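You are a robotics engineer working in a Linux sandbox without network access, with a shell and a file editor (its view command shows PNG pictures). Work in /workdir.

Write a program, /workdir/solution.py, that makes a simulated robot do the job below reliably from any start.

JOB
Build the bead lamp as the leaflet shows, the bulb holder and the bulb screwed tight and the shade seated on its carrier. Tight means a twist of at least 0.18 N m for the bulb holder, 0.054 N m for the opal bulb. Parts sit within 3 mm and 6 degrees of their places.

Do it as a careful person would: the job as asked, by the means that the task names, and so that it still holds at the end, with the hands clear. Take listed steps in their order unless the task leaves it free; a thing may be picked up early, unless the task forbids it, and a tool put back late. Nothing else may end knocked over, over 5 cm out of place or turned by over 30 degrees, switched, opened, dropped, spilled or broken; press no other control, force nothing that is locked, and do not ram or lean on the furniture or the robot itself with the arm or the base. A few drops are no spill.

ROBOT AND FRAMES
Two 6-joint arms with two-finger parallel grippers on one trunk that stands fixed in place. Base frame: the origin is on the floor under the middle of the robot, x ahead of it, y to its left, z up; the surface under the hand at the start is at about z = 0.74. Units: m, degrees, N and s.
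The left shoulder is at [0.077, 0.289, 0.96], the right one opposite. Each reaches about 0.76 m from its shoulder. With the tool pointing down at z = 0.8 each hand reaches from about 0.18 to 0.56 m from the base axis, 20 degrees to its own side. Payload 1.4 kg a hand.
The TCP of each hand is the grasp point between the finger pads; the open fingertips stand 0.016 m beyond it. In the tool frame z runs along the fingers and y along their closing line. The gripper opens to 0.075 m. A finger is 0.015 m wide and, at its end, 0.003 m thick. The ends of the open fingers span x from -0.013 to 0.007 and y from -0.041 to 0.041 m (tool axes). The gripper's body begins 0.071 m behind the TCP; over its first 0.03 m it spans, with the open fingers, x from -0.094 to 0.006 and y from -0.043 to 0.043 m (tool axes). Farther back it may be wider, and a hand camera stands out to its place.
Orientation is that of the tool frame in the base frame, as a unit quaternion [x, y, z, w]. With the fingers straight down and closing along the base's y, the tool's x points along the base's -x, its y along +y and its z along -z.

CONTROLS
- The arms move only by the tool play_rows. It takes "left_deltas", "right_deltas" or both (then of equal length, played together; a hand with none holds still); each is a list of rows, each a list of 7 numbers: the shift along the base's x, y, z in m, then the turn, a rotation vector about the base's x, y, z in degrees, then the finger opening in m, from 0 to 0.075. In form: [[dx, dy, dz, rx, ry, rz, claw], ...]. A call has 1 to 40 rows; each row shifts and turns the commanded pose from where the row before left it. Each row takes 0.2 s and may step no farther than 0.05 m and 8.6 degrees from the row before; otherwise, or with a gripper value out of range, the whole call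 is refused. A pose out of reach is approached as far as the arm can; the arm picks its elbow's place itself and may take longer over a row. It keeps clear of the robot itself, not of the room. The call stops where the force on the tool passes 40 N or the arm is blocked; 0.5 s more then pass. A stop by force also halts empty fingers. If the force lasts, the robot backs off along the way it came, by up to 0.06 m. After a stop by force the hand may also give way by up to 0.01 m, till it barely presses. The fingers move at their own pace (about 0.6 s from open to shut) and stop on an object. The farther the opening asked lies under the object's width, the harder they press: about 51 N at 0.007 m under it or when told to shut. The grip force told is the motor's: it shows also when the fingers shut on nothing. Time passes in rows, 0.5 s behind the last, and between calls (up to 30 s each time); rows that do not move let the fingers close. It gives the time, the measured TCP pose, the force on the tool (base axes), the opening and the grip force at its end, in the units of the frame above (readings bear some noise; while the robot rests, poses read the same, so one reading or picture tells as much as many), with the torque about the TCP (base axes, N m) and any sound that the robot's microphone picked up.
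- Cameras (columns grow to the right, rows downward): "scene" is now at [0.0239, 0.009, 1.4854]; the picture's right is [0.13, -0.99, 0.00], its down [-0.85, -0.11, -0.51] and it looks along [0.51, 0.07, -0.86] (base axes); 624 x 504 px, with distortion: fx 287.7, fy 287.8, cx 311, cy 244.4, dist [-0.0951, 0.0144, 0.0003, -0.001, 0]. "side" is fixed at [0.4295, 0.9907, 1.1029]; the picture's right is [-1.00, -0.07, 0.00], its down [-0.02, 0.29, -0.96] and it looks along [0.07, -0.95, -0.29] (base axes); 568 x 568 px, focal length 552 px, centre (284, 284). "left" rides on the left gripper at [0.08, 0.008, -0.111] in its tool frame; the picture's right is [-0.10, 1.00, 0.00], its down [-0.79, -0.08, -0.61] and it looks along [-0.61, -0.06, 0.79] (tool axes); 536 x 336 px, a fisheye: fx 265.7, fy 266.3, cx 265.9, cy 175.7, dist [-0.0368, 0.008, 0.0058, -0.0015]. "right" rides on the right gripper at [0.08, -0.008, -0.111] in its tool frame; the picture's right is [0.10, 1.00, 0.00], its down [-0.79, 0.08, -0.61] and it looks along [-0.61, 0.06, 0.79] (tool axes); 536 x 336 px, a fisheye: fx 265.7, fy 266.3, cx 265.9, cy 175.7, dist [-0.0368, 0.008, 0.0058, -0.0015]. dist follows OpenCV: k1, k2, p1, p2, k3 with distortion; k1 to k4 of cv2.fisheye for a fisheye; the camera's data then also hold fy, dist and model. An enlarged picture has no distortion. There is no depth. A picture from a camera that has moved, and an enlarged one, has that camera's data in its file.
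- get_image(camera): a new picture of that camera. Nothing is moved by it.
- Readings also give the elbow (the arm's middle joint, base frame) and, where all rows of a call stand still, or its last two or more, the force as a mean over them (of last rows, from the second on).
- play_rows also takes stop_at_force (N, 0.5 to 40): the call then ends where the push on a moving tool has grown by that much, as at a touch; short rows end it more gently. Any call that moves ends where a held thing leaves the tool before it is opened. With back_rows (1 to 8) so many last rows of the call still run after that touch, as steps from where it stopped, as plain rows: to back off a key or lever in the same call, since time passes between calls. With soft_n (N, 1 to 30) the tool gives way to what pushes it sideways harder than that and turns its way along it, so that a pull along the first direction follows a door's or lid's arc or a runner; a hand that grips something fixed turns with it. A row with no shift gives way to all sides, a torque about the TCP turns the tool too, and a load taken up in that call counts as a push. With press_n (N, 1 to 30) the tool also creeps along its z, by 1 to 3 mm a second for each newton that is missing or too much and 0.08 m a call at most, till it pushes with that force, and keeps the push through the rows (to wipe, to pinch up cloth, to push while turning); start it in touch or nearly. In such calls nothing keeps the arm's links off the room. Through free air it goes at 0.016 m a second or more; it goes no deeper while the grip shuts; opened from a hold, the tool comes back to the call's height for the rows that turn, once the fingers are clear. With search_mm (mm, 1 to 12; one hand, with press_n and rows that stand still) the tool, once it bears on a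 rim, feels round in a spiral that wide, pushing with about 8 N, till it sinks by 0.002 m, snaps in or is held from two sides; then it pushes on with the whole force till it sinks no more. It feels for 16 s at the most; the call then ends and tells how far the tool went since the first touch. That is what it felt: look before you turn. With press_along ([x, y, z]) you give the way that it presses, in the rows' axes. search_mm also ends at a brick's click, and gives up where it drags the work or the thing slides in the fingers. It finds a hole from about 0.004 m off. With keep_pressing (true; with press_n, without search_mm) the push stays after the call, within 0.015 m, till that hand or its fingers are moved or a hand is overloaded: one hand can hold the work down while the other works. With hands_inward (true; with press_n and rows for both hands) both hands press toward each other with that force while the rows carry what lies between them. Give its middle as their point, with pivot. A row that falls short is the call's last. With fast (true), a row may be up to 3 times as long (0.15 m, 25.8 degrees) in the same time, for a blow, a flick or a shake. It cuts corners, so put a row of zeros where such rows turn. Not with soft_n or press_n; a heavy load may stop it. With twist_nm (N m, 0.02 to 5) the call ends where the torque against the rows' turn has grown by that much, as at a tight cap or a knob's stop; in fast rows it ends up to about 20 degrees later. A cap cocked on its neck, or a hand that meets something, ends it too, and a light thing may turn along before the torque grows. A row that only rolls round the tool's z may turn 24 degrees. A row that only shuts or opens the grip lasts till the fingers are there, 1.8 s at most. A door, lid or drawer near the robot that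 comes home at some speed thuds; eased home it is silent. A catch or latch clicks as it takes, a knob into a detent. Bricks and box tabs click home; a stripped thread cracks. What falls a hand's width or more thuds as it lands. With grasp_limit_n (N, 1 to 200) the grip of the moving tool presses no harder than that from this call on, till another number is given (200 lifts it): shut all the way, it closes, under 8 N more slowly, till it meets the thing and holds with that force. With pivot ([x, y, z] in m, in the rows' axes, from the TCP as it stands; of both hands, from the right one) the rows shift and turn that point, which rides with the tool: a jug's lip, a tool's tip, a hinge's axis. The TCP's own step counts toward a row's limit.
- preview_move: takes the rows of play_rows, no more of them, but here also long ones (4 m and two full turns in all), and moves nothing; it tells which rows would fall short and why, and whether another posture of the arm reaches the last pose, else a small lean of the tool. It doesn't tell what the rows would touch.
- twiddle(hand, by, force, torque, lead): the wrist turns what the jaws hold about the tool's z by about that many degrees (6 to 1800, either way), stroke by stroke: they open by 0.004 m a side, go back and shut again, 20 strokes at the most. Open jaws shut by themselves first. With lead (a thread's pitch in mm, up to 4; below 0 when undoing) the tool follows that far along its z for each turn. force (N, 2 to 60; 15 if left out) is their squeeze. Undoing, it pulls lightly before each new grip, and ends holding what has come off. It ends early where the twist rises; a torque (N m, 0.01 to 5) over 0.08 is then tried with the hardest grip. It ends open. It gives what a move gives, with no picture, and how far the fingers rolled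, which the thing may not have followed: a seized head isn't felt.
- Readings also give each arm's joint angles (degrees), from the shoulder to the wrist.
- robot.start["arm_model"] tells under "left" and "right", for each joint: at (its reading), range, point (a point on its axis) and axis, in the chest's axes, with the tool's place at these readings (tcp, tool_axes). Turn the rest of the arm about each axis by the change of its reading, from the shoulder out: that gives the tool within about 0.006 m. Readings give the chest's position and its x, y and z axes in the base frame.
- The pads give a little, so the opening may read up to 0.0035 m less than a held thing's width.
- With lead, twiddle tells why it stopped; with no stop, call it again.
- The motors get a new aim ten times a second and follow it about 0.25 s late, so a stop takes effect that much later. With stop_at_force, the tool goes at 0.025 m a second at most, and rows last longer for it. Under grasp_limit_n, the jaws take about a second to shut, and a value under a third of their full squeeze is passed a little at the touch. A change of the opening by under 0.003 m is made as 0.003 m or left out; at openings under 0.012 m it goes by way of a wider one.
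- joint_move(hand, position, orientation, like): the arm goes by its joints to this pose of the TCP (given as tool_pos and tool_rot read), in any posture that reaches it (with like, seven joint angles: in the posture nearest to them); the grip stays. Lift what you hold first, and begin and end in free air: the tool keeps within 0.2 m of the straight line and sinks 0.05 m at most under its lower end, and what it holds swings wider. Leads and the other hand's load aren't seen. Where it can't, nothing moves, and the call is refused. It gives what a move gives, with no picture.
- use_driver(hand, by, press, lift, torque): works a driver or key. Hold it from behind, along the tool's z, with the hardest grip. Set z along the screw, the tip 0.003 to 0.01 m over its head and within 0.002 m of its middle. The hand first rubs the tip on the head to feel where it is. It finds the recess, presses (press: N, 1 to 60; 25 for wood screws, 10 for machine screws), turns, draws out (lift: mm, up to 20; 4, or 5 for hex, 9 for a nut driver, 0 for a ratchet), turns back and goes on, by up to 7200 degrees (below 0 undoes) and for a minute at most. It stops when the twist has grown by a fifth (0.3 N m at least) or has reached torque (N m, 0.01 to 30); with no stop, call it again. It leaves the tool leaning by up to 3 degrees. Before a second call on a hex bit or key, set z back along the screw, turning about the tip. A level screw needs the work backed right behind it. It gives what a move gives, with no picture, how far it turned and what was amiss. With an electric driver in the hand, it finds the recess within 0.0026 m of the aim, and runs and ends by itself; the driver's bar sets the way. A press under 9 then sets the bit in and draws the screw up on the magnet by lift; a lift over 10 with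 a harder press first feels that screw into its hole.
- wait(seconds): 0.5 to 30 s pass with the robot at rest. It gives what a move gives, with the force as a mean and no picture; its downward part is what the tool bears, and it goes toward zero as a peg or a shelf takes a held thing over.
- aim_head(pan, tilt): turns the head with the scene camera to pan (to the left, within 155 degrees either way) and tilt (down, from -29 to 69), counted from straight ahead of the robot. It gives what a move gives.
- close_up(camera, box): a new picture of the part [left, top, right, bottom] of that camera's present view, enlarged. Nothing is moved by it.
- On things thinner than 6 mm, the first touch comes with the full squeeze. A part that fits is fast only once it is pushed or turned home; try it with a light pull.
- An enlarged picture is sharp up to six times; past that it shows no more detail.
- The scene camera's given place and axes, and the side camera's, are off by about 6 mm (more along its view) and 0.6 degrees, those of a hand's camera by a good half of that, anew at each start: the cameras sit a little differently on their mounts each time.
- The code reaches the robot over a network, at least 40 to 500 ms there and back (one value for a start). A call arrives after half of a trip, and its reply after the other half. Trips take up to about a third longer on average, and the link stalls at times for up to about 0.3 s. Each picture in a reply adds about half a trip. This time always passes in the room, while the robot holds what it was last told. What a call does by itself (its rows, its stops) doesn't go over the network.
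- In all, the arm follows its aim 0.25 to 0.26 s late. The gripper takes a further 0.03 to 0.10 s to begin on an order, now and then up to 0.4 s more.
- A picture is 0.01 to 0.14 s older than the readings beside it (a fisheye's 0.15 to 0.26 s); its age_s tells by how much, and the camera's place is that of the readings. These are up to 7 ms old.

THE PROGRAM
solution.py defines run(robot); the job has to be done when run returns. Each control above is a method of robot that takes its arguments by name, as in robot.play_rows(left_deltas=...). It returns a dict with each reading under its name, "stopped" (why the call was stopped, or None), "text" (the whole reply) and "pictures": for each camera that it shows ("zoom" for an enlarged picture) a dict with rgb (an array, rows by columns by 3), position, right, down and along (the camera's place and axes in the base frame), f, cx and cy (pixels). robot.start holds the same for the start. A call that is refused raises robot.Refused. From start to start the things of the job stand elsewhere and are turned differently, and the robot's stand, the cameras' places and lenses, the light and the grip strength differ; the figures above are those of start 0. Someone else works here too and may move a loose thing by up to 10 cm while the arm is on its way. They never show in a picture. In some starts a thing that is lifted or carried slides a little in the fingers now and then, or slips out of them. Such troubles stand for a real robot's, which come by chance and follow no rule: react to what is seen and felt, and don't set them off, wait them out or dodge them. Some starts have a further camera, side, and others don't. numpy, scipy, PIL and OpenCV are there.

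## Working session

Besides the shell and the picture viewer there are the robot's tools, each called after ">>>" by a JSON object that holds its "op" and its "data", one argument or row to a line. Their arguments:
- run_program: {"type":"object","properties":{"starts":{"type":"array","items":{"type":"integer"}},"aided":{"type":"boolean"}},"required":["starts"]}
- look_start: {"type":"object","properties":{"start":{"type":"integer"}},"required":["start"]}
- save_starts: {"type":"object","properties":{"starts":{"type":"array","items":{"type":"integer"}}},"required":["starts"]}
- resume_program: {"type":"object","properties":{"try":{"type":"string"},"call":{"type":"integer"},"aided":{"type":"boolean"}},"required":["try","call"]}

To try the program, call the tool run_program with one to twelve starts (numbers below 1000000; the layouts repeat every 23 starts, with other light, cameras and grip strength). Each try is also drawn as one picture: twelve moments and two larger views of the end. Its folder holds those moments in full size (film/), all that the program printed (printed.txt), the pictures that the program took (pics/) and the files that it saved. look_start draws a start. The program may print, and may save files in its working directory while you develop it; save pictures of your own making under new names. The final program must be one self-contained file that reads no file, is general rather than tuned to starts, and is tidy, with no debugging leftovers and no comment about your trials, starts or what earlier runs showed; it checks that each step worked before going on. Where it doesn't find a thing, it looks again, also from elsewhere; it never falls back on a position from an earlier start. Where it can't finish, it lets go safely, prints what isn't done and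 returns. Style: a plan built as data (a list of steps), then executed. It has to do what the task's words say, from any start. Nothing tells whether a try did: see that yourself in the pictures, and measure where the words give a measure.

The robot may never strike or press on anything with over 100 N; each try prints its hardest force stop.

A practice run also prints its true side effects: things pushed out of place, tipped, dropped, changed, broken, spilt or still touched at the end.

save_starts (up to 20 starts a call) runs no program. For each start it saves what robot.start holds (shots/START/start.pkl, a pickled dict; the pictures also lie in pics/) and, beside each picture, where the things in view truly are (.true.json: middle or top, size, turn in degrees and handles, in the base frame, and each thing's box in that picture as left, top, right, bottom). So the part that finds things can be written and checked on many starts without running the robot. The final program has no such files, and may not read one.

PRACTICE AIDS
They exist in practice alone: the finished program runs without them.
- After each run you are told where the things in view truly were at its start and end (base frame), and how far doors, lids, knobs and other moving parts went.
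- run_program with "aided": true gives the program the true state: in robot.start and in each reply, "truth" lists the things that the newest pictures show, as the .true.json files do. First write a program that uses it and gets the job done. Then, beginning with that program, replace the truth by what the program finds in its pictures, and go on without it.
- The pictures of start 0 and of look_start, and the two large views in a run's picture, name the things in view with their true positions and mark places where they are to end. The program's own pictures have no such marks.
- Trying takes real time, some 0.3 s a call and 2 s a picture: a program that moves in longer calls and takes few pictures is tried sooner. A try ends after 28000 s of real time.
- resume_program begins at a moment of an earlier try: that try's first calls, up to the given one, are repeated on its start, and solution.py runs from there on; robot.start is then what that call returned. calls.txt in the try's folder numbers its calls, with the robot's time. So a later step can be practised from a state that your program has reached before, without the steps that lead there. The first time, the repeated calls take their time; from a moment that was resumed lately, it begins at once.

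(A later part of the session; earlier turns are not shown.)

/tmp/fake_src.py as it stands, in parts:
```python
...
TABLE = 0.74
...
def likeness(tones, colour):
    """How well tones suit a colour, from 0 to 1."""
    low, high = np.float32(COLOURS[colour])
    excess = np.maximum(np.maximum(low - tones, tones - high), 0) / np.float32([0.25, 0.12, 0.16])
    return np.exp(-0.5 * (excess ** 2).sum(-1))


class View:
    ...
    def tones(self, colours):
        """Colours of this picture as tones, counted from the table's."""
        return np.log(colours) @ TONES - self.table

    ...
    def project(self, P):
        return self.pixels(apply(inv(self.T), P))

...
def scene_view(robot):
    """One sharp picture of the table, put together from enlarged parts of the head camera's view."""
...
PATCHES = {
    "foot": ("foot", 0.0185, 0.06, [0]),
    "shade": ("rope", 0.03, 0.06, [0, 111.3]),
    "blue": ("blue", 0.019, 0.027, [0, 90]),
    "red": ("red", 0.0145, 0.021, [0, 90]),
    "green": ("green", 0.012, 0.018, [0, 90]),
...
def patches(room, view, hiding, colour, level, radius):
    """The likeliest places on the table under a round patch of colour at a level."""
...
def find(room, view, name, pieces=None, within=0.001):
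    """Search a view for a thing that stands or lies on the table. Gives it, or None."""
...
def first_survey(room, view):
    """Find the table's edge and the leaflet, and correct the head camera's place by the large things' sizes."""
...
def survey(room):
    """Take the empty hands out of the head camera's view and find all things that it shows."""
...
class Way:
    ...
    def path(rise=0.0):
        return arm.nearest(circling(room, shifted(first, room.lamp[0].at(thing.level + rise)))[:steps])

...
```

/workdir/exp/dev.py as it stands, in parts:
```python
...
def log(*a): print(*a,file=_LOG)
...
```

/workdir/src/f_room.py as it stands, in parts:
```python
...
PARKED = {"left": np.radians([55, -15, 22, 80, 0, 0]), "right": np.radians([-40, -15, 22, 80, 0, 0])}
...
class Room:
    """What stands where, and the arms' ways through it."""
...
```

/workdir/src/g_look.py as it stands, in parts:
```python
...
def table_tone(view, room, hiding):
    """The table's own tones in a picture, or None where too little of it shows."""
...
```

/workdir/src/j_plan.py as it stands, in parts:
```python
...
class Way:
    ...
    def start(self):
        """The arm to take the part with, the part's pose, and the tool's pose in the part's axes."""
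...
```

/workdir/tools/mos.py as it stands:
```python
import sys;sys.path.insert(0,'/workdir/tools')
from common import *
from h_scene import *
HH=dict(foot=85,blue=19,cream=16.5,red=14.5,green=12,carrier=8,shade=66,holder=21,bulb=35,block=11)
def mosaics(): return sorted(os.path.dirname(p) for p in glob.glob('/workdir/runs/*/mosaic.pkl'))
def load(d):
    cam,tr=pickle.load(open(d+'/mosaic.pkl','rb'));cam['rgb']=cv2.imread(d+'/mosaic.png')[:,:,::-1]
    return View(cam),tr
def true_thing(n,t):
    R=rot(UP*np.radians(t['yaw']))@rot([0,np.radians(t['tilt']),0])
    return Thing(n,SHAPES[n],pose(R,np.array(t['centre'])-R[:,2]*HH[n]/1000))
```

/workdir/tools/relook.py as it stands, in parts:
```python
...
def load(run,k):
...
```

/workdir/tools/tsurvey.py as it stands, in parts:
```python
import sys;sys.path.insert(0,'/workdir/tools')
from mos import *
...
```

View /workdir/runs/033_start90/survey1.jpg

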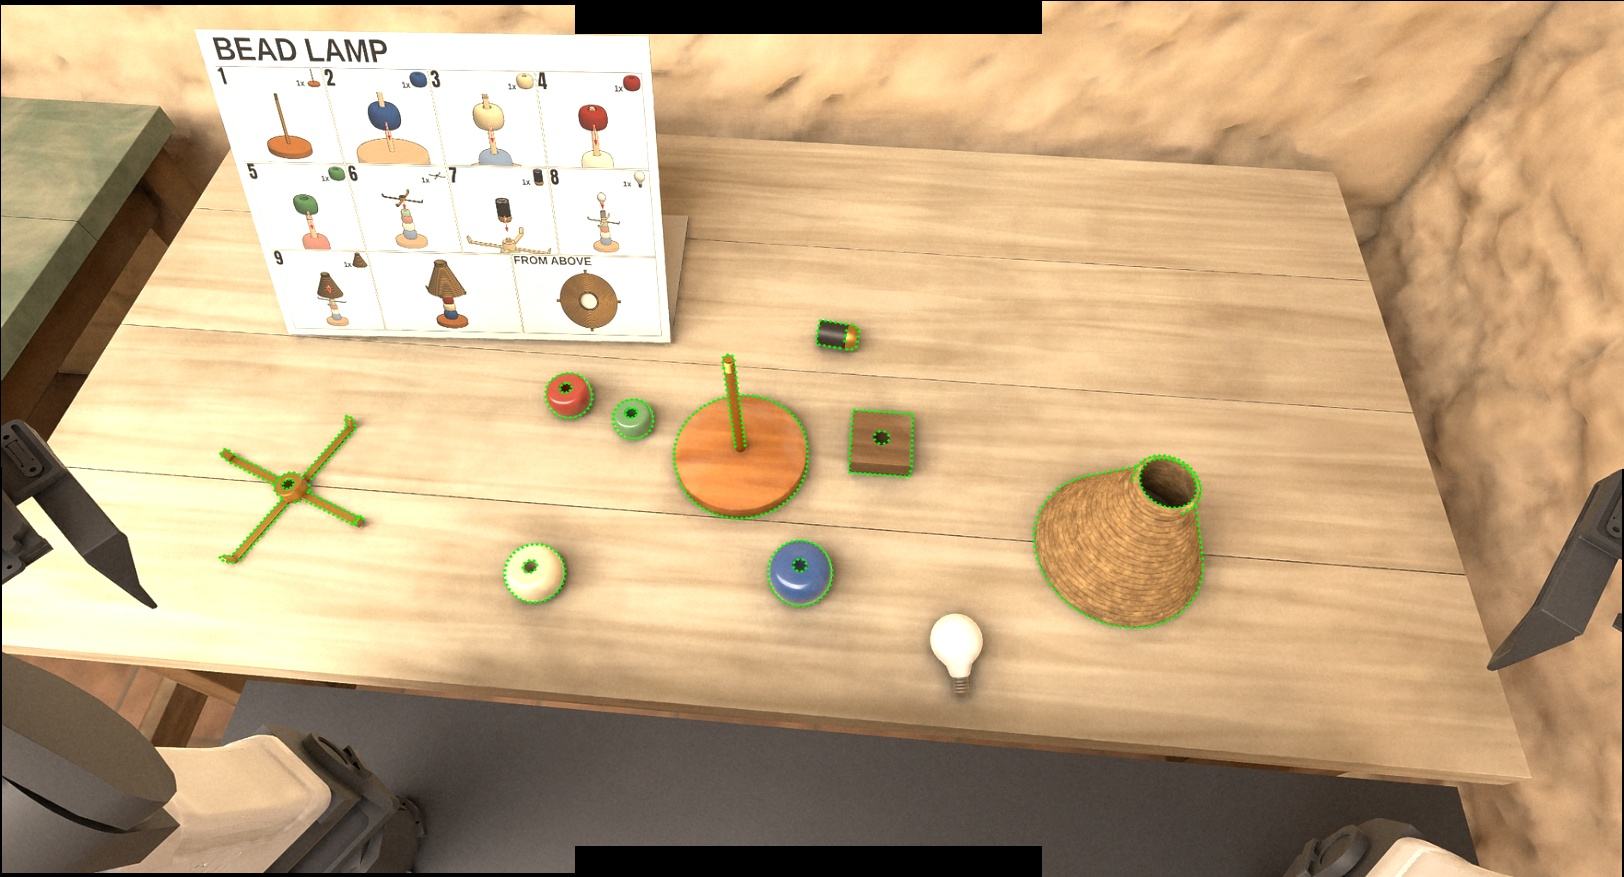

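```bash
cd /workdir; cat src/b_view.py src/d_fit.py; ls tools
```

```text
from a_geom import *


# Log RGB to tones: brightness, red over green, green over blue.
TONES = np.array([[1 / 3, 2, 0], [1 / 3, -2, 2], [1 / 3, 0, -2]], np.float32)
EDGE = 0.025
# The range of each colour's tones, counted from the table's, just inside its outline.
COLOURS = {
    "brass": ((-1.1, 0.3, 0.7), (0.1, 0.8, 1.7)),
    "foot": ((-1.1, 0.42, 0.35), (0.0, 0.75, 0.85)),
    "blue": ((-1.0, -1.0, -1.4), (0.0, -0.22, -0.5)),
    "cream": ((-0.4, -0.08, -0.05), (0.6, 0.12, 0.22)),
    "red": ((-1.1, 0.5, -0.15), (-0.1, 1.6, 0.22)),
    "green": ((-1.0, -0.95, 0.05), (0.1, -0.28, 0.45)),
    "rope": ((-1.0, 0.18, 0.28), (-0.1, 0.42, 0.6)),
    "walnut": ((-1.3, 0.2, 0.15), (-0.35, 0.48, 0.45)),
    "black": ((-1.7, -0.08, -0.2), (-0.7, 0.15, 0.12)),
    "opal": ((-0.4, -0.15, -0.32), (0.7, 0.05, 0.03)),
    "glass": ((-1.5, -0.15, -0.32), (0.7, 0.14, 0.16)),
    "steel": ((-1.0, -0.1, -0.15), (-0.33, 0.15, 0.17)),
    "hole": ((-2.5, -1.5, -1.5), (-0.4, 2.0, 1.5)),
    "robot": ((-2.0, -0.3, -0.55), (-0.6, 0.08, 0.0)),
}
# How far (m) gloss or a rough surface can move the edge that shows from the true outline.
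BLUR = {"blue": 0.0016, "red": 0.001, "green": 0.0008, "rope": 0.0006}


def likeness(tones, colour):
    """How well tones suit a colour, from 0 to 1."""
    low, high = np.float32(COLOURS[colour])
    excess = np.maximum(np.maximum(low - tones, tones - high), 0) / np.float32([0.25, 0.12, 0.16])
    return np.exp(-0.5 * (excess ** 2).sum(-1))


class View:
    """A picture together with its camera. T maps camera axes to the world."""

    def __init__(self, picture, name="scene"):
        self.name = name
        self.rgb = np.ascontiguousarray(picture["rgb"], np.uint8)
        self.height, self.width = self.rgb.shape[:2]
        R = np.array([picture["right"], picture["down"], picture["along"]], float).T
        self.T = pose(Rotation.from_matrix(R).as_matrix(), picture["position"])
        self.f = float(picture["f"])
        self.focal = np.array([self.f, picture.get("fy", self.f)], float)
        self.centre = np.array([picture["cx"], picture["cy"]], float) - 0.5
        self.model = picture.get("model") if "dist" in picture else None
        self.dist = np.array(picture.get("dist", []), float)
        self.image = cv2.GaussianBlur(self.rgb.astype(np.float32), (0, 0), 0.6) + 12
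        self.table, self.maps = np.zeros(3, np.float32), {}

    def tones(self, colours):
        """Colours of this picture as tones, counted from the table's."""
        return np.log(colours) @ TONES - self.table

    def pixels(self, Pc):
        """Pixels of points given in the camera's axes."""
        xy = Pc[..., :2] / np.maximum(Pc[..., 2:], 1e-3)
        if self.model == "fisheye":
            r = np.maximum(np.linalg.norm(Pc[..., :2], axis=-1, keepdims=True), 1e-9)
            t = np.minimum(np.arctan2(r, Pc[..., 2:]), 1.5)
            xy = Pc[..., :2] / r * t * np.polyval(np.r_[self.dist[::-1], 1.0], t * t)
        elif self.model:
            k1, k2, p1, p2, k3 = self.dist
            x, y = xy[..., 0], xy[..., 1]
            r2 = np.minimum(x * x + y * y, 4.0)
            s = 1 + r2 * (k1 + r2 * (k2 + r2 * k3))
            xy = np.stack([x * s + 2 * p1 * x * y + p2 * (r2 + 2 * x * x),
                           y * s + 2 * p2 * x * y + p1 * (r2 + 2 * y * y)], -1)
        return xy * self.focal + self.centre

    def project(self, P):
        return self.pixels(apply(inv(self.T), P))

    def inside(self, uv, margin=0.0):
        return ((uv[..., 0] >= margin) & (uv[..., 0] <= self.width - 1 - margin)
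                & (uv[..., 1] >= margin) & (uv[..., 1] <= self.height - 1 - margin))

    def cut(self, points, margin):
        """The part of this view that shows the points."""
        uv, size = self.project(points), np.array([self.width, self.height])
        low = np.clip(uv.min(0) - margin, 0, size - 16).astype(int)
        high = np.clip(uv.max(0) + margin, low + 16, size).astype(int)
        part = copy.copy(self)
        part.image = self.image[low[1]:high[1], low[0]:high[0]]
        part.centre, (part.width, part.height), part.maps = self.centre - low, high - low, {}
        return part

    def map(self, shrink, kind):
        """The shrunk picture's "tones", their slopes "x" and "y", or their likeness to a colour."""
        if (shrink, kind) not in self.maps:
            if kind == "tones":
                small = cv2.resize(self.image, None, fx=1 / shrink, fy=1 / shrink, interpolation=cv2.INTER_AREA)
                result = self.tones(cv2.GaussianBlur(small, (0, 0), 0.9))
            elif kind in ("x", "y"):
                result = cv2.Sobel(self.map(shrink, "tones"), -1, int(kind == "x"), int(kind == "y"), scale=0.125)
            else:
                result = likeness(self.map(shrink, "tones"), kind).astype(np.float32)
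            self.maps[shrink, kind] = result
        return self.maps[shrink, kind]
from c_shapes import *


def outline(view, thing, others=(), spacing=5.0, most=90):
    """Visible edge points of a thing: world points, pixels, outward normals, colour names."""
    M = inv(view.T) @ thing.T
    eye = inv(M)[:3, 3]
    found = []
    for piece in thing.pieces:
        if piece.colour is None or piece.facing is not None and piece.facing @ unit(eye - piece.middle) < 0.2:
            continue
        Pc = apply(M, piece.points)
        if Pc[:, 2].min() < 0.012:
            continue
        ring = cv2.convexHull((1000 * Pc[:, :2] / Pc[:, 2:]).astype(np.float32), returnPoints=False)[:, 0]
        ring = np.r_[ring, ring[0]]
        uv = view.pixels(Pc[ring])
        length = np.r_[0, np.cumsum(np.linalg.norm(np.diff(uv, axis=0), axis=1) + 1e-9)]
        count = int(np.clip(length[-1] / spacing, 8, most))
        s = (np.arange(count) + 0.37) * length[-1] / count
        P, before, after = (np.stack([np.interp(s + d, length, piece.points[ring, k], period=length[-1])
                                      for k in range(3)], 1) for d in (0, -1.5, 1.5))
        tangent = view.pixels(apply(M, after)) - view.pixels(apply(M, before))
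        normal = tangent[:, ::-1] * [1, -1] / (np.linalg.norm(tangent, axis=1, keepdims=True) + 1e-9)
        keep = view.inside(view.pixels(apply(M, P)), 4)
        for other in thing.pieces:
            if other is not piece and other.facing is None:
                mark = piece.facing is not None
                keep &= ~other.hides(eye, P + 0.002 * piece.facing if mark else P, -0.0001 if mark else 0.0004)
        found.append((P[keep], normal[keep], np.full(keep.sum(), piece.colour, object)))
    if not found:
        return np.zeros((0, 3)), np.zeros((0, 2)), np.zeros((0, 2)), np.zeros(0, object)
    P, normal, colour = (np.concatenate(part) for part in zip(*found))
    P = apply(thing.T, P)
    keep = np.ones(len(P), bool)
    rays = P - view.T[:3, 3]
    rays /= np.linalg.norm(rays, axis=1, keepdims=True)
    for other in others:
        if other is thing:
            continue
        back = inv(other.T)
        for piece in other.pieces:
            if piece.facing is None:
                towards = apply(other.T, piece.middle) - view.T[:3, 3]
                near = keep & (towards @ towards - (rays @ towards) ** 2 < (piece.radius + 0.004) ** 2)
                if near.any():
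                    margin = 0.0015 if piece.colour in ("robot", None) else 0.0005
                    keep[near] = ~piece.hides(apply(back, view.T[:3, 3]), apply(back, P[near]), margin)
    return P[keep], view.project(P[keep]), normal[keep], colour[keep]


def sample(image, uv):
    uv = uv.astype(np.float32)
    flat = uv.reshape(len(uv), -1, 2)
    out = cv2.remap(image, flat[..., 0], flat[..., 1], cv2.INTER_LINEAR, borderMode=cv2.BORDER_REPLICATE)
    return out.reshape(uv.shape[:-1] + image.shape[2:])


def snap(view, uv, normal, colour, reach, gain, gloss=0.0):
    """For each edge point: the offset (px) of the likeliest edge along its normal, and its quality.

    gain is the picture's scale (px per m) there. The thing's own colour
    is looked for just inside the edge; with gloss it may mirror others."""
    inset = max(3, int(0.0017 * gain))
    half = int(reach) + inset + 4
    s = np.arange(-half, half + 1.0)
    tangent = normal[:, ::-1] * [1, -1]
    line = uv[:, None] + s[None, :, None] * normal[:, None]
    colours = np.mean([sample(view.image, line + k * tangent[:, None]) for k in (-2, -1, 0, 1, 2)], 0)
    slope = ndimage.gaussian_filter1d(colours, 1.0, axis=1, order=1)
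    slope = slope / colours.mean(1, keepdims=True) @ TONES
    edge = np.where((colour == "hole")[:, None], slope[..., 0].clip(0), np.linalg.norm(slope, axis=2))
    within = view.tones(np.roll(ndimage.uniform_filter1d(colours, 3, axis=1), inset, axis=1))
    quality = edge / (edge + EDGE)
    for name in set(colour):
        quality[colour == name] *= likeness(within[colour == name], name).clip(gloss * (name != "hole"))
    peak = (edge >= np.roll(edge, 1, 1)) & (edge > np.roll(edge, -1, 1)) & (np.abs(s) <= reach + 0.5)
    best = np.argmax(peak * quality * np.exp(-0.5 * (s / reach) ** 2), 1).clip(1, 2 * half - 1)
    rows = np.arange(len(uv))
    a, b, c = (edge[rows, best + k] for k in (-1, 0, 1))
    offset = s[best] + np.clip(0.5 * (a - c) / np.minimum(a - 2 * b + c, -1e-9), -0.5, 0.5)
    return offset, (peak * quality)[rows, best]


def slide(view, uv, normal, colour, reach):
    """The shift (px) of a whole outline that fits the picture best, and its score."""
    k = 1.5 ** max(0, math.ceil(math.log(reach / 20, 1.5)))
    n = int(reach / k) + 1
    size = (2 * n + 1, 2 * n + 1)
    total = np.zeros(size)
    step = max(1, len(uv) // 120)
    for p, d, name in zip(((uv + 0.5) / k - 0.5)[::step], normal[::step], colour[::step]):
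        ex, ey = (cv2.getRectSubPix(view.map(k, kind), size, tuple(p)) for kind in "xy")
        across, along = (np.linalg.norm(ex * a + ey * b, axis=2) for a, b in (d, (-d[1], d[0])))
        edge = np.maximum(across - along, 0)
        total += edge / (edge + EDGE) * cv2.getRectSubPix(view.map(k, name), size, tuple(p - 2 * d))
    total /= len(uv[::step])
    gy, gx = np.mgrid[-n:n + 1, -n:n + 1]
    i = np.argmax(total * (1 - 0.15 * (gx * gx + gy * gy) / n ** 2))
    return np.array([gx.flat[i], gy.flat[i]]) * k, total.flat[i]


class Free:
    """Views and things that may shift and turn together about a point, with this covariance."""

    def __init__(self, members, point, cov):
        self.members, self.point, self.cov = members, np.array(point, float), cov
        self.basis = np.linalg.cholesky(cov + 1e-14 * np.eye(6))
        self.x = np.zeros(6)

    def move(self, dx):
        self.x += dx
        step = self.basis @ dx
        for member in self.members:
            member.T = shifted(turned(member.T, rot(step[3:]), self.point), step[:3])
        self.point = self.point + step[:3]


def spread(shift, turn, axes=np.eye(3)):
    """The covariance of a pose that is unsure by so many m and degrees along the axes."""
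    basis = np.kron(np.eye(2), axes) * np.r_[np.broadcast_to(shift, 3), np.radians(np.broadcast_to(turn, 3))]
    return basis @ basis.T


def edge_rows(view, thing, frees, P, normal):
    """How the edge points move along their normals (px) with each freedom."""
    uv = view.project(P)
    g = np.stack([((view.project(P + 1e-5 * e) - uv) * normal).sum(1) for e in np.eye(3)], 1) / 1e-5
    rows = []
    for free in frees:
        sign = any(m is thing for m in free.members) - any(m is view for m in free.members)
        rows.append(sign * np.c_[g, np.cross(P - free.point, g)] @ free.basis)
    return np.hstack(rows), np.linalg.norm(g, axis=1)


def fit(pairs, frees, others=(), search=0.0, reaches=(0.004, 0.002, 0.001, 0.0006)):
    """Move the freedoms till each (view, thing) pair's outline lies on the picture's edges.

    With search (m), each outline is first slid to its best place that near. Gives for
    each pair the share of its outline that was met, and the number of its points."""
    for reach in ([search] if search else []) + list(reaches):
        sliding = search and reach == search
        J, swell, r, w, scale, spans = [], [], [], [], [], []
        for view, thing in pairs:
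            P, uv, normal, colour = outline(view, thing, others)
            spans.append(len(P) if len(P) >= 8 else 0)
            if not spans[-1]:
                continue
            rows, gain = edge_rows(view, thing, frees, P, normal)
            gain = np.median(gain)
            blur = np.array([min(BLUR.get(name, 0.0) * gain, 2.5) for name in colour])
            if sliding:
                shift, score = slide(view, uv, normal, colour, reach * gain)
                offset, quality = normal @ shift, np.full(len(P), score)
                width = max(2.0, 0.15 * reach * gain)
            else:
                pixels = float(np.clip(reach * gain, 2.5, 40))
                gloss = 0.7 if thing.name in BEADS and view.f / gain < 0.18 else 0.0
                offset, quality = snap(view, uv, normal, colour, pixels, gain, gloss)
                offset += 0.5 * blur * (thing.name in BEADS)
                width = pixels / 3
            noise = np.hypot(math.hypot(0.35, 0.00012 * gain), 0.7 * blur) * max(1.0, math.sqrt(len(P) / 25))
            J.append(rows)
            swell.append(np.c_[colour != "hole", 3 * (colour == "hole")] * math.hypot(0.2, 0.00025 * gain))
            r.append(offset)
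            w.append(np.c_[quality, noise ** -2])
            scale.append(np.hypot(width, blur))
        if not J:
            return [(0.0, 0)] * len(pairs)
        J, r, w, scale = np.hstack([np.vstack(J), block_diag(*swell)]), np.concatenate(r), np.vstack(w), np.concatenate(scale)
        x = np.concatenate([free.x for free in frees] + [np.zeros(2 * len(swell))])
        dx = np.zeros(len(x))
        for widen in (8, 4, 2, 1, 1, 0.7) if sliding else (2, 1, 1, 0.7):
            weight = w[:, 0] ** 2 * w[:, 1] / (1 + ((r - J @ dx) / (scale * widen)) ** 2) ** 2
            H = (J.T * weight) @ J + np.eye(len(x))
            dx = np.linalg.solve(H, (J.T * weight) @ r - x)
        cov = np.linalg.inv(H)
        for i, free in enumerate(frees):
            free.move(dx[6 * i:6 * i + 6])
            free.cov = free.basis @ cov[6 * i:6 * i + 6, 6 * i:6 * i + 6] @ free.basis.T
    met = (w[:, 0] > 0.3) & (np.abs(r - J @ dx) < np.maximum(1.2 * scale, 1.0))
    return [(float(part.mean()) if len(part) else 0.0, len(part)) for part in np.split(met, np.cumsum(spans)[:-1])]


def ranked(views, thing, poses, others, search, inertia=0.0):
    """The poses in the order of how well the thing's outline, slid by up to search (m), fits the views.

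    With inertia, those that are turned least from its present pose are preferred."""
    scores, trial = -inertia * np.linalg.norm(rotvec(poses[:, :3, :3] @ thing.T[:3, :3].T), axis=1), copy.copy(thing)
    others = [other for other in others if other.name != thing.name]
    for view in views:
        gain = view.f / np.linalg.norm(apply(poses[0], thing.middle) - view.T[:3, 3])
        view = view.cut(apply(poses, thing.dots).reshape(-1, 3), 1.5 * search * gain + 12)
        for i, trial.T in enumerate(poses):
            P, uv, normal, colour = outline(view, trial, others, max(4.0, 0.003 * gain))
            if len(P) >= 10:
                scores[i] += (slide(view, uv, normal, colour, max(2.0, search * gain))[1] - 0.25) * len(P)
    return poses[np.argsort(-scores)]
build.py
chains.py
cl.sh
common.py
fake.py
hand0.py
handposes.pkl
kin0.py
lagcmp.py
lg.sh
mk.sh
mont.py
mos.py
off.py
offers.py
regress.py
relook.py
replay.py
shapes.pkl
shapes0.py
slips.py
sm.sh
sub.py
sv.py
t1.py
t2.py
t3.py
t4.py
t5.py
t6.py
t7.py
t8.py
tsurvey.py
worst.py
ws.py
```

```bash
cd /workdir; cat tools/tsurvey.py tools/sv.py; cat > tools/resurvey.py <<'EOF'
"""Offline replay of a run's first survey."""
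import sys;sys.path.insert(0,'/workdir/tools')
from relook import *
from relook import _pic
class Tape2(Tape):
    def __init__(s,run):
        fs=[f for f in sorted(glob.glob('/workdir/runs/%s/pics/*.png'%run),key=lambda f:int(os.path.basename(f).split('_')[0])) if not os.path.basename(f).startswith('000')]
        s.fs=fs;s.start=pickle.load(open('/workdir/shots/0/start.pkl','rb'))
def first_view(run):
    room=Room(Tape2(run))
    for a in room.arms: a.motors=a.command=PARKED[a.side]
    view=scene_view(room.robot);view.table=table_tone(view,room,[]);first_survey(room,view)
    return room,view
EOF
cat > /tmp/s1.py <<'EOF'
import sys;sys.path.insert(0,'/workdir/tools')
from resurvey import *
np.set_printoptions(precision=3)
room,view=first_view('033_start90')
for n in PATCHES:
    if n=='bulb': break
    room.things[n]=find(room,view,n)
print('table',view.table)
uv=view.project(np.array([[0.26,-0.103,0.7624]]));print(uv)
for p in ([956,640],[956,622],[935,640],[975,645],[958,668],[900,640],[1010,660]):
    print(p,view.rgb[p[1],p[0]],view.tones(view.image[p[1],p[0]]),likeness(view.tones(view.image[p[1],p[0]]),'opal'))
hiding=list(room.things.values())+room.fixtures[1:]+[a.hand for a in room.arms]
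print(patches(room,view,hiding,'opal',TABLE+0.0224,0.02))
print(find(room,view,'bulb'))
raw=cv2.imread('runs/033_start90/pics/010_scene.png');print(raw.shape)
EOF
python3 /tmp/s1.py
```

```text
import sys;sys.path.insert(0,'/workdir/tools')
from mos import *
import time
class F: pass
def fake_room(s):
    f=F();f.start=startof(s%23);room=Room(f)
    for a in room.arms: a.motors=PARKED[a.side]
    return room
def surveyed(d):
    v,tr=load(d);room=fake_room(int(d.split('start')[-1]))
    v.table=table_tone(v,room,[]);first_survey(room,v);take_stock(room,v);return room,v,tr
if __name__=='__main__':
  for d in mosaics()[int(sys.argv[1]):int(sys.argv[2])]:
    t0=time.time();room,v,tr=surveyed(d);t1=time.time()
    N=[n for n in room.things if n in tr]
    E=np.array([(room.things[n].at(HH[n]/1000)-tr[n]['centre'])[:2]*1e3 for n in N]);P=np.array([tr[n]['centre'][:2] for n in N]);P=P-P.mean(0);m=E.mean(0)
    E=E-m;w=(P[:,0]*E[:,1]-P[:,1]*E[:,0]).sum()/(P**2).sum();e=np.linalg.norm(E-w*np.c_[-P[:,1],P[:,0]],axis=1)
    print(d[-12:],'%.3f %.1fs'%(room.front,t1-t0),'missing',[n for n in PATCHES if n not in room.things],'mean',m.round(0),'worst',N[e.argmax()],e.max().round(1),'tilt',[(n,round(angle(room.things[n].axis,UP)),tr[n]['tilt']) for n in N if abs(angle(room.things[n].axis,UP)-tr[n]['tilt'])>4])
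    pickle.dump(({n:t.T for n,t in room.things.items()},room.front,room.fixtures[1:]),open('/workdir/shots/layout%d.pkl'%(int(d.split('start')[-1])%23),'wb'))
from common import *
from e_arm import *
ims={}
for k,s in enumerate((6,9)):
    D=pickle.load(open(f'runs/008_start{s}/servo.pkl','rb'))
    C=np.degrees([d[1] for d in D]);M=np.degrees([d[2] for d in D]);Q=(np.array([d[3] for d in D])[:,[0,1,3,4,5,6]]-[0,0,90,0,90,0])*[1,1,1,1,-1,1]
    tau=[]
    for d in D:
        T,P,A=chain(d[2]);tau.append(np.cross(A,T[:3,3]-P)@d[4]+A@d[5])
    tau=np.array(tau)
    for j in range(6):
        ims[j,k]=plot([C[:,j]-M[:,j],np.r_[0,np.diff(M[:,j])].clip(-.8,.8)],grid=.25)
        e=np.radians(C[:,j]-(M[:,j]+Q[:,j])/2);p=np.polyfit(e,-tau[:,j],1);print(s,j,'kp',p.round(2),'res',np.std(np.polyval(p,e)+tau[:,j]).round(3),'gap',np.degrees(np.percentile(e,[2,15,50,85,98])).round(2))
print([(i,d[0]) for i,d in enumerate(D) if i==0 or D[i-1][0]!=d[0]])
mont([ims[k] for k in sorted(ims)],'view/a.png',2,1)
table [5.343 0.332 0.519]
[[957.104 640.242]]
[956, 640] [255 255 255] [ 0.244 -0.332 -0.519] 0.14688544
[956, 622] [255 255 245] [ 0.233 -0.332 -0.454] 0.22428226
[935, 640] [255 255 253] [ 0.241 -0.332 -0.499] 0.16980332
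[975, 645] [255 255 226] [ 0.206 -0.331 -0.289] 0.318911
[958, 668] [255 255 228] [ 0.211 -0.33  -0.324] 0.32494548
[900, 640] [235 196 151] [-0.033  0.015 -0.022] 1.0
[1010, 660] [230 192 146] [-0.056  0.017 -0.   ] 1.0
[[ 0.348  0.068  0.   ]
 [ 0.682 -0.6    0.   ]
 [ 0.576 -0.6    0.   ]
 [ 0.408  0.014  0.   ]
 [ 0.454  0.252  0.   ]]
None
(504, 624, 3)
```

```bash
cd /workdir; python3 - <<'EOF'
import cv2,glob,numpy as np
for f in sorted(glob.glob('runs/033_start90/pics/01[0-6]_*.png')):
    im=cv2.imread(f)[:,:,::-1];print(f[-14:],im.shape,np.median(im.reshape(-1,3),0),(im>=253).mean((0,1)).round(3))
EOF
ls shots | tr '\n' ' '; df -h /workdir | tail -1; du -sh shots runs
```

```text
/010_scene.png (504, 624, 3) [227. 184. 137.] [0.265 0.074 0.031]
s/011_zoom.png (503, 624, 3) [253. 218. 167.] [0.506 0.264 0.145]
s/012_zoom.png (503, 624, 3) [217. 179. 138.] [0.332 0.083 0.   ]
s/013_zoom.png (503, 624, 3) [237. 195. 146.] [0.235 0.111 0.075]
s/014_zoom.png (503, 624, 3) [201. 157. 119.] [0.07  0.006 0.002]
s/015_zoom.png (503, 624, 3) [221. 176. 129.] [0.02 0.   0.  ]
s/016_zoom.png (503, 624, 3) [194. 152. 110.] [0.003 0.    0.   ]
0 1 10 11 12 13 14 15 16 17 18 19 2 20 21 22 3 4 5 6 7 8 9 layout0.pkl layout1.pkl layout10.pkl layout11.pkl layout12.pkl layout13.pkl layout14.pkl layout15.pkl layout16.pkl layout17.pkl layout18.pkl layout19.pkl layout2.pkl layout20.pkl layout21.pkl layout22.pkl layout3.pkl layout4.pkl layout5.pkl layout6.pkl layout7.pkl layout8.pkl layout9.pkl /dev/vda        252G  8.2G   73G  11% /
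98M	shots
6.7G	runs
```

>>> {"op": "save_starts", "data": {
  "starts": [100,101,102,103,104,105,106,107,108,109,110,111,112,113,114,115,116,117,118,119]
}}

```text
shots/100: start.pkl, pics/000_scene.true.json, pics/000_right.true.json, pics/000_left.true.json, pics/000_side.true.json
shots/101: start.pkl, pics/000_scene.true.json, pics/000_right.true.json, pics/000_left.true.json, pics/000_side.true.json
shots/102: start.pkl, pics/000_scene.true.json, pics/000_right.true.json, pics/000_left.true.json, pics/000_side.true.json
shots/103: start.pkl, pics/000_scene.true.json, pics/000_right.true.json, pics/000_left.true.json, pics/000_side.true.json
shots/104: start.pkl, pics/000_scene.true.json, pics/000_right.true.json, pics/000_left.true.json, pics/000_side.true.json
shots/105: start.pkl, pics/000_scene.true.json, pics/000_right.true.json, pics/000_left.true.json, pics/000_side.true.json
shots/106: start.pkl, pics/000_scene.true.json, pics/000_right.true.json, pics/000_left.true.json, pics/000_side.true.json
shots/107: start.pkl, pics/000_scene.true.json, pics/000_right.true.json, pics/000_left.true.json, pics/000_side.true.json
shots/108: start.pkl, pics/000_scene.true.json, pics/000_right.true.json, pics/000_left.true.json, pics/000_side.true.json
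shots/109: start.pkl, pics/000_scene.true.json, pics/000_right.true.json, pics/000_left.true.json, pics/000_side.true.json
shots/110: start.pkl, pics/000_scene.true.json, pics/000_right.true.json, pics/000_left.true.json, pics/000_side.true.json
shots/111: start.pkl, pics/000_scene.true.json, pics/000_right.true.json, pics/000_left.true.json, pics/000_side.true.json
shots/112: start.pkl, pics/000_scene.true.json, pics/000_right.true.json, pics/000_left.true.json, pics/000_side.true.json
shots/113: start.pkl, pics/000_scene.true.json, pics/000_right.true.json, pics/000_left.true.json, pics/000_side.true.json
shots/114: start.pkl, pics/000_scene.true.json, pics/000_right.true.json, pics/000_left.true.json, pics/000_side.true.json
shots/115: start.pkl, pics/000_scene.true.json, pics/000_right.true.json, pics/000_left.true.json, pics/000_side.true.json
shots/116: start.pkl, pics/000_scene.true.json, pics/000_right.true.json, pics/000_left.true.json, pics/000_side.true.json
shots/117: start.pkl, pics/000_scene.true.json, pics/000_right.true.json, pics/000_left.true.json, pics/000_side.true.json
shots/118: start.pkl, pics/000_scene.true.json, pics/000_right.true.json, pics/000_left.true.json, pics/000_side.true.json
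shots/119: start.pkl, pics/000_scene.true.json, pics/000_right.true.json, pics/000_left.true.json, pics/000_side.true.json
```

>>> {"op": "save_starts", "data": {
  "starts": [120,121,122,123,124,125,126,127,128,129,130,131,132,133,134,135,136,137,138,139]
}}

```text
shots/120: start.pkl, pics/000_scene.true.json, pics/000_right.true.json, pics/000_left.true.json, pics/000_side.true.json
shots/121: start.pkl, pics/000_scene.true.json, pics/000_right.true.json, pics/000_left.true.json, pics/000_side.true.json
shots/122: start.pkl, pics/000_scene.true.json, pics/000_right.true.json, pics/000_left.true.json, pics/000_side.true.json
shots/123: start.pkl, pics/000_scene.true.json, pics/000_right.true.json, pics/000_left.true.json, pics/000_side.true.json
shots/124: start.pkl, pics/000_scene.true.json, pics/000_right.true.json, pics/000_left.true.json, pics/000_side.true.json
shots/125: start.pkl, pics/000_scene.true.json, pics/000_right.true.json, pics/000_left.true.json, pics/000_side.true.json
shots/126: start.pkl, pics/000_scene.true.json, pics/000_right.true.json, pics/000_left.true.json, pics/000_side.true.json
shots/127: start.pkl, pics/000_scene.true.json, pics/000_right.true.json, pics/000_left.true.json, pics/000_side.true.json
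shots/128: start.pkl, pics/000_scene.true.json, pics/000_right.true.json, pics/000_left.true.json, pics/000_side.true.json
shots/129: start.pkl, pics/000_scene.true.json, pics/000_right.true.json, pics/000_left.true.json, pics/000_side.true.json
shots/130: start.pkl, pics/000_scene.true.json, pics/000_right.true.json, pics/000_left.true.json, pics/000_side.true.json
shots/131: start.pkl, pics/000_scene.true.json, pics/000_right.true.json, pics/000_left.true.json, pics/000_side.true.json
shots/132: start.pkl, pics/000_scene.true.json, pics/000_right.true.json, pics/000_left.true.json, pics/000_side.true.json
shots/133: start.pkl, pics/000_scene.true.json, pics/000_right.true.json, pics/000_left.true.json, pics/000_side.true.json
shots/134: start.pkl, pics/000_scene.true.json, pics/000_right.true.json, pics/000_left.true.json, pics/000_side.true.json
shots/135: start.pkl, pics/000_scene.true.json, pics/000_right.true.json, pics/000_left.true.json, pics/000_side.true.json
shots/136: start.pkl, pics/000_scene.true.json, pics/000_right.true.json, pics/000_left.true.json, pics/000_side.true.json
shots/137: start.pkl, pics/000_scene.true.json, pics/000_right.true.json, pics/000_left.true.json, pics/000_side.true.json
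shots/138: start.pkl, pics/000_scene.true.json, pics/000_right.true.json, pics/000_left.true.json, pics/000_side.true.json
shots/139: start.pkl, pics/000_scene.true.json, pics/000_right.true.json, pics/000_left.true.json, pics/000_side.true.json
```

>>> {"op": "save_starts", "data": {
  "starts": [140,141,142,143,144,145,146,147,148,149,150,151,152,153,154,155,156,157,158,159]
}}

```text
shots/140: start.pkl, pics/000_scene.true.json, pics/000_right.true.json, pics/000_left.true.json, pics/000_side.true.json
shots/141: start.pkl, pics/000_scene.true.json, pics/000_right.true.json, pics/000_left.true.json, pics/000_side.true.json
shots/142: start.pkl, pics/000_scene.true.json, pics/000_right.true.json, pics/000_left.true.json, pics/000_side.true.json
shots/143: start.pkl, pics/000_scene.true.json, pics/000_right.true.json, pics/000_left.true.json, pics/000_side.true.json
shots/144: start.pkl, pics/000_scene.true.json, pics/000_right.true.json, pics/000_left.true.json, pics/000_side.true.json
shots/145: start.pkl, pics/000_scene.true.json, pics/000_right.true.json, pics/000_left.true.json, pics/000_side.true.json
shots/146: start.pkl, pics/000_scene.true.json, pics/000_right.true.json, pics/000_left.true.json, pics/000_side.true.json
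shots/147: start.pkl, pics/000_scene.true.json, pics/000_right.true.json, pics/000_left.true.json, pics/000_side.true.json
shots/148: start.pkl, pics/000_scene.true.json, pics/000_right.true.json, pics/000_left.true.json, pics/000_side.true.json
shots/149: start.pkl, pics/000_scene.true.json, pics/000_right.true.json, pics/000_left.true.json, pics/000_side.true.json
shots/150: start.pkl, pics/000_scene.true.json, pics/000_right.true.json, pics/000_left.true.json, pics/000_side.true.json
shots/151: start.pkl, pics/000_scene.true.json, pics/000_right.true.json, pics/000_left.true.json, pics/000_side.true.json
shots/152: start.pkl, pics/000_scene.true.json, pics/000_right.true.json, pics/000_left.true.json, pics/000_side.true.json
shots/153: start.pkl, pics/000_scene.true.json, pics/000_right.true.json, pics/000_left.true.json, pics/000_side.true.json
shots/154: start.pkl, pics/000_scene.true.json, pics/000_right.true.json, pics/000_left.true.json, pics/000_side.true.json
shots/155: start.pkl, pics/000_scene.true.json, pics/000_right.true.json, pics/000_left.true.json, pics/000_side.true.json
shots/156: start.pkl, pics/000_scene.true.json, pics/000_right.true.json, pics/000_left.true.json, pics/000_side.true.json
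shots/157: start.pkl, pics/000_scene.true.json, pics/000_right.true.json, pics/000_left.true.json, pics/000_side.true.json
shots/158: start.pkl, pics/000_scene.true.json, pics/000_right.true.json, pics/000_left.true.json, pics/000_side.true.json
shots/159: start.pkl, pics/000_scene.true.json, pics/000_right.true.json, pics/000_left.true.json, pics/000_side.true.json
```

>>> {"op": "save_starts", "data": {
  "starts": [160,161,162,163,164,165,166,167,168,169,170,171,172,173,174,175,176,177,178,179]
}}

```text
shots/160: start.pkl, pics/000_scene.true.json, pics/000_right.true.json, pics/000_left.true.json, pics/000_side.true.json
shots/161: start.pkl, pics/000_scene.true.json, pics/000_right.true.json, pics/000_left.true.json, pics/000_side.true.json
shots/162: start.pkl, pics/000_scene.true.json, pics/000_right.true.json, pics/000_left.true.json, pics/000_side.true.json
shots/163: start.pkl, pics/000_scene.true.json, pics/000_right.true.json, pics/000_left.true.json, pics/000_side.true.json
shots/164: start.pkl, pics/000_scene.true.json, pics/000_right.true.json, pics/000_left.true.json, pics/000_side.true.json
shots/165: start.pkl, pics/000_scene.true.json, pics/000_right.true.json, pics/000_left.true.json, pics/000_side.true.json
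shots/166: start.pkl, pics/000_scene.true.json, pics/000_right.true.json, pics/000_left.true.json, pics/000_side.true.json
shots/167: start.pkl, pics/000_scene.true.json, pics/000_right.true.json, pics/000_left.true.json, pics/000_side.true.json
shots/168: start.pkl, pics/000_scene.true.json, pics/000_right.true.json, pics/000_left.true.json, pics/000_side.true.json
shots/169: start.pkl, pics/000_scene.true.json, pics/000_right.true.json, pics/000_left.true.json, pics/000_side.true.json
shots/170: start.pkl, pics/000_scene.true.json, pics/000_right.true.json, pics/000_left.true.json, pics/000_side.true.json
shots/171: start.pkl, pics/000_scene.true.json, pics/000_right.true.json, pics/000_left.true.json, pics/000_side.true.json
shots/172: start.pkl, pics/000_scene.true.json, pics/000_right.true.json, pics/000_left.true.json, pics/000_side.true.json
shots/173: start.pkl, pics/000_scene.true.json, pics/000_right.true.json, pics/000_left.true.json, pics/000_side.true.json
shots/174: start.pkl, pics/000_scene.true.json, pics/000_right.true.json, pics/000_left.true.json, pics/000_side.true.json
shots/175: start.pkl, pics/000_scene.true.json, pics/000_right.true.json, pics/000_left.true.json, pics/000_side.true.json
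shots/176: start.pkl, pics/000_scene.true.json, pics/000_right.true.json, pics/000_left.true.json, pics/000_side.true.json
shots/177: start.pkl, pics/000_scene.true.json, pics/000_right.true.json, pics/000_left.true.json, pics/000_side.true.json
shots/178: start.pkl, pics/000_scene.true.json, pics/000_right.true.json, pics/000_left.true.json, pics/000_side.true.json
shots/179: start.pkl, pics/000_scene.true.json, pics/000_right.true.json, pics/000_left.true.json, pics/000_side.true.json
```

>>> {"op": "save_starts", "data": {
  "starts": [180,181,182,183,184,185,186,187,188,189,190,191,192,193,194,195,196,197,198,199]
}}

```text
shots/180: start.pkl, pics/000_scene.true.json, pics/000_right.true.json, pics/000_left.true.json, pics/000_side.true.json
shots/181: start.pkl, pics/000_scene.true.json, pics/000_right.true.json, pics/000_left.true.json, pics/000_side.true.json
shots/182: start.pkl, pics/000_scene.true.json, pics/000_right.true.json, pics/000_left.true.json, pics/000_side.true.json
shots/183: start.pkl, pics/000_scene.true.json, pics/000_right.true.json, pics/000_left.true.json, pics/000_side.true.json
shots/184: start.pkl, pics/000_scene.true.json, pics/000_right.true.json, pics/000_left.true.json, pics/000_side.true.json
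shots/185: start.pkl, pics/000_scene.true.json, pics/000_right.true.json, pics/000_left.true.json, pics/000_side.true.json
shots/186: start.pkl, pics/000_scene.true.json, pics/000_right.true.json, pics/000_left.true.json, pics/000_side.true.json
shots/187: start.pkl, pics/000_scene.true.json, pics/000_right.true.json, pics/000_left.true.json, pics/000_side.true.json
shots/188: start.pkl, pics/000_scene.true.json, pics/000_right.true.json, pics/000_left.true.json, pics/000_side.true.json
shots/189: start.pkl, pics/000_scene.true.json, pics/000_right.true.json, pics/000_left.true.json, pics/000_side.true.json
shots/190: start.pkl, pics/000_scene.true.json, pics/000_right.true.json, pics/000_left.true.json, pics/000_side.true.json
shots/191: start.pkl, pics/000_scene.true.json, pics/000_right.true.json, pics/000_left.true.json, pics/000_side.true.json
shots/192: start.pkl, pics/000_scene.true.json, pics/000_right.true.json, pics/000_left.true.json, pics/000_side.true.json
shots/193: start.pkl, pics/000_scene.true.json, pics/000_right.true.json, pics/000_left.true.json, pics/000_side.true.json
shots/194: start.pkl, pics/000_scene.true.json, pics/000_right.true.json, pics/000_left.true.json, pics/000_side.true.json
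shots/195: start.pkl, pics/000_scene.true.json, pics/000_right.true.json, pics/000_left.true.json, pics/000_side.true.json
shots/196: start.pkl, pics/000_scene.true.json, pics/000_right.true.json, pics/000_left.true.json, pics/000_side.true.json
shots/197: start.pkl, pics/000_scene.true.json, pics/000_right.true.json, pics/000_left.true.json, pics/000_side.true.json
shots/198: start.pkl, pics/000_scene.true.json, pics/000_right.true.json, pics/000_left.true.json, pics/000_side.true.json
shots/199: start.pkl, pics/000_scene.true.json, pics/000_right.true.json, pics/000_left.true.json, pics/000_side.true.json
```

```bash
cd /workdir; cat > /tmp/scr.py <<'EOF'
import cv2,glob,numpy as np,re,os
TON=np.array([[1/3,2,0],[1/3,-2,2],[1/3,0,-2]])
rows={}
for f in sorted(glob.glob('shots/*/pics/000_scene.png'))+sorted(glob.glob('runs/0[23]*/pics/000_scene.png')):
    s=int(re.search(r'(?:shots/|start)(\d+)/',f)[1])
    if s in rows: continue
    r=[]
    for cam in ('scene','left','right'):
        im=cv2.imread(f.replace('scene',cam))[:,:,::-1].astype(float)
        if cam=='scene': im=im[110:330,150:520]
        px=im.reshape(-1,3);g=px.mean(1);sel=px[(g>np.percentile(g,50))&(g<np.percentile(g,85))]
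        m=np.median(sel,0);t=np.log(m+12)@TON
        lap=cv2.Laplacian(im.mean(2),cv2.CV_64F);noise=np.median(np.abs(lap))
        r+=[*m,t[1],t[2],noise]
    rows[s]=r
S=np.array(list(rows));A=np.array(list(rows.values()));print(len(S))
np.set_printoptions(precision=2,suppress=True,linewidth=200)
for c,cam in enumerate(('scene','left','right')):
    for k,n in ((0,'R'),(2,'B'),(3,'rg'),(4,'gb'),(5,'noise')):
        v=A[:,6*c+k];o=np.argsort(v);print(cam,n,'pct',np.percentile(v,[0,5,50,95,100]),'90:%.2f'%rows[90][6*c+k],'low',S[o[:5]],'high',S[o[::-1][:8]])
import pickle;pickle.dump((S,A),open('/tmp/scr.pkl','wb'))
EOF
python3 /tmp/scr.py
```

```text
166
scene R pct [125.   139.   159.   180.75 241.  ] 90:241.00 low [ 21 118 112 103 151] high [ 90  84 104 119  20 170 164  87]
scene B pct [ 76.   87.5 102.  118.5 150. ] 90:150.00 low [ 21 116  11 103  72] high [ 90  84 119 164 194 132  87  16]
scene rg pct [0.16 0.2  0.27 0.36 0.46] 90:0.35 low [ 50  55 190  16 132] high [149 116  20  85 196  77  53 145]
scene gb pct [0.44 0.47 0.53 0.6  0.69] 90:0.54 low [ 16  10 129 132 194] high [149  70  85  53  91 195 168  20]
scene noise pct [2.33 3.   4.   6.   7.  ] 90:6.33 low [ 15  17  21 190 177] high [ 73  75   3   5 100  18 106  90]
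left R pct [105.   139.25 159.   189.5  213.  ] 90:147.00 low [ 86 148  48 170 141] high [106   9 112   5 127 196 144 155]
left B pct [ 66.    89.25 102.   123.   133.  ] 90:97.00 low [ 86  48 105 110 163] high [127 196   5 106 112 155   9 185]
left rg pct [-0.01  0.2   0.27  0.35  0.39] 90:0.25 low [170 114  75 146  18] high [198  16   9 178 121 105   0 150]
left gb pct [0.33 0.46 0.53 0.6  0.63] 90:0.50 low [ 10 170  75  18 129] high [ 59 178  14 106 145 198 110  16]
left noise pct [1.67 2.   3.   5.33 6.  ] 90:3.00 low [ 80 191 193 181 144] high [101 129 173 126  64 169  56  87]
right R pct [ 93.   124.25 144.   164.5  193.  ] 90:133.00 low [169 159 176  12 134] high [162 154 197 179  75  53  15 100]
right B pct [ 55.  74.  89. 102. 118.] 90:81.00 low [169 159 176 136 158] high [162  75 197  15 179 154 120 185]
right rg pct [0.19 0.24 0.32 0.4  0.43] 90:0.31 low [18 73 51  1 82] high [ 89 105  22 101  46 126 127 158]
right gb pct [0.45 0.51 0.57 0.62 0.65] 90:0.58 low [116  82 132 137 174] high [105  63  46  53  89  77 127 136]
right noise pct [2.   2.   3.   5.33 5.67] 90:2.33 low [ 55 128  52  65   9] high [ 15 147  83 170  71  75   8  78]
```

```bash
cd /workdir; rm -f view/a.png; python3 - <<'EOF'
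import cv2,glob,numpy as np
def f(s,c):
    g=glob.glob('shots/%d/pics/000_%s.png'%(s,c))+glob.glob('runs/*_start%d/pics/000_%s.png'%(s,c))
    im=cv2.resize(cv2.imread(g[0]),(400,290),interpolation=cv2.INTER_AREA);cv2.putText(im,'%d %s'%(s,c),(5,20),0,0.7,(0,255,0),2);return im
ims=[f(s,'scene') for s in (90,84,104,119,149,116,118,190)]+[f(s,'left') for s in (106,127,148,170)]+[f(s,'right') for s in (162,169,159,105)]
cv2.imwrite('view/a.png',np.vstack([np.hstack(ims[i:i+4]) for i in range(0,16,4)]))
EOF
```

```text
(no output)
```

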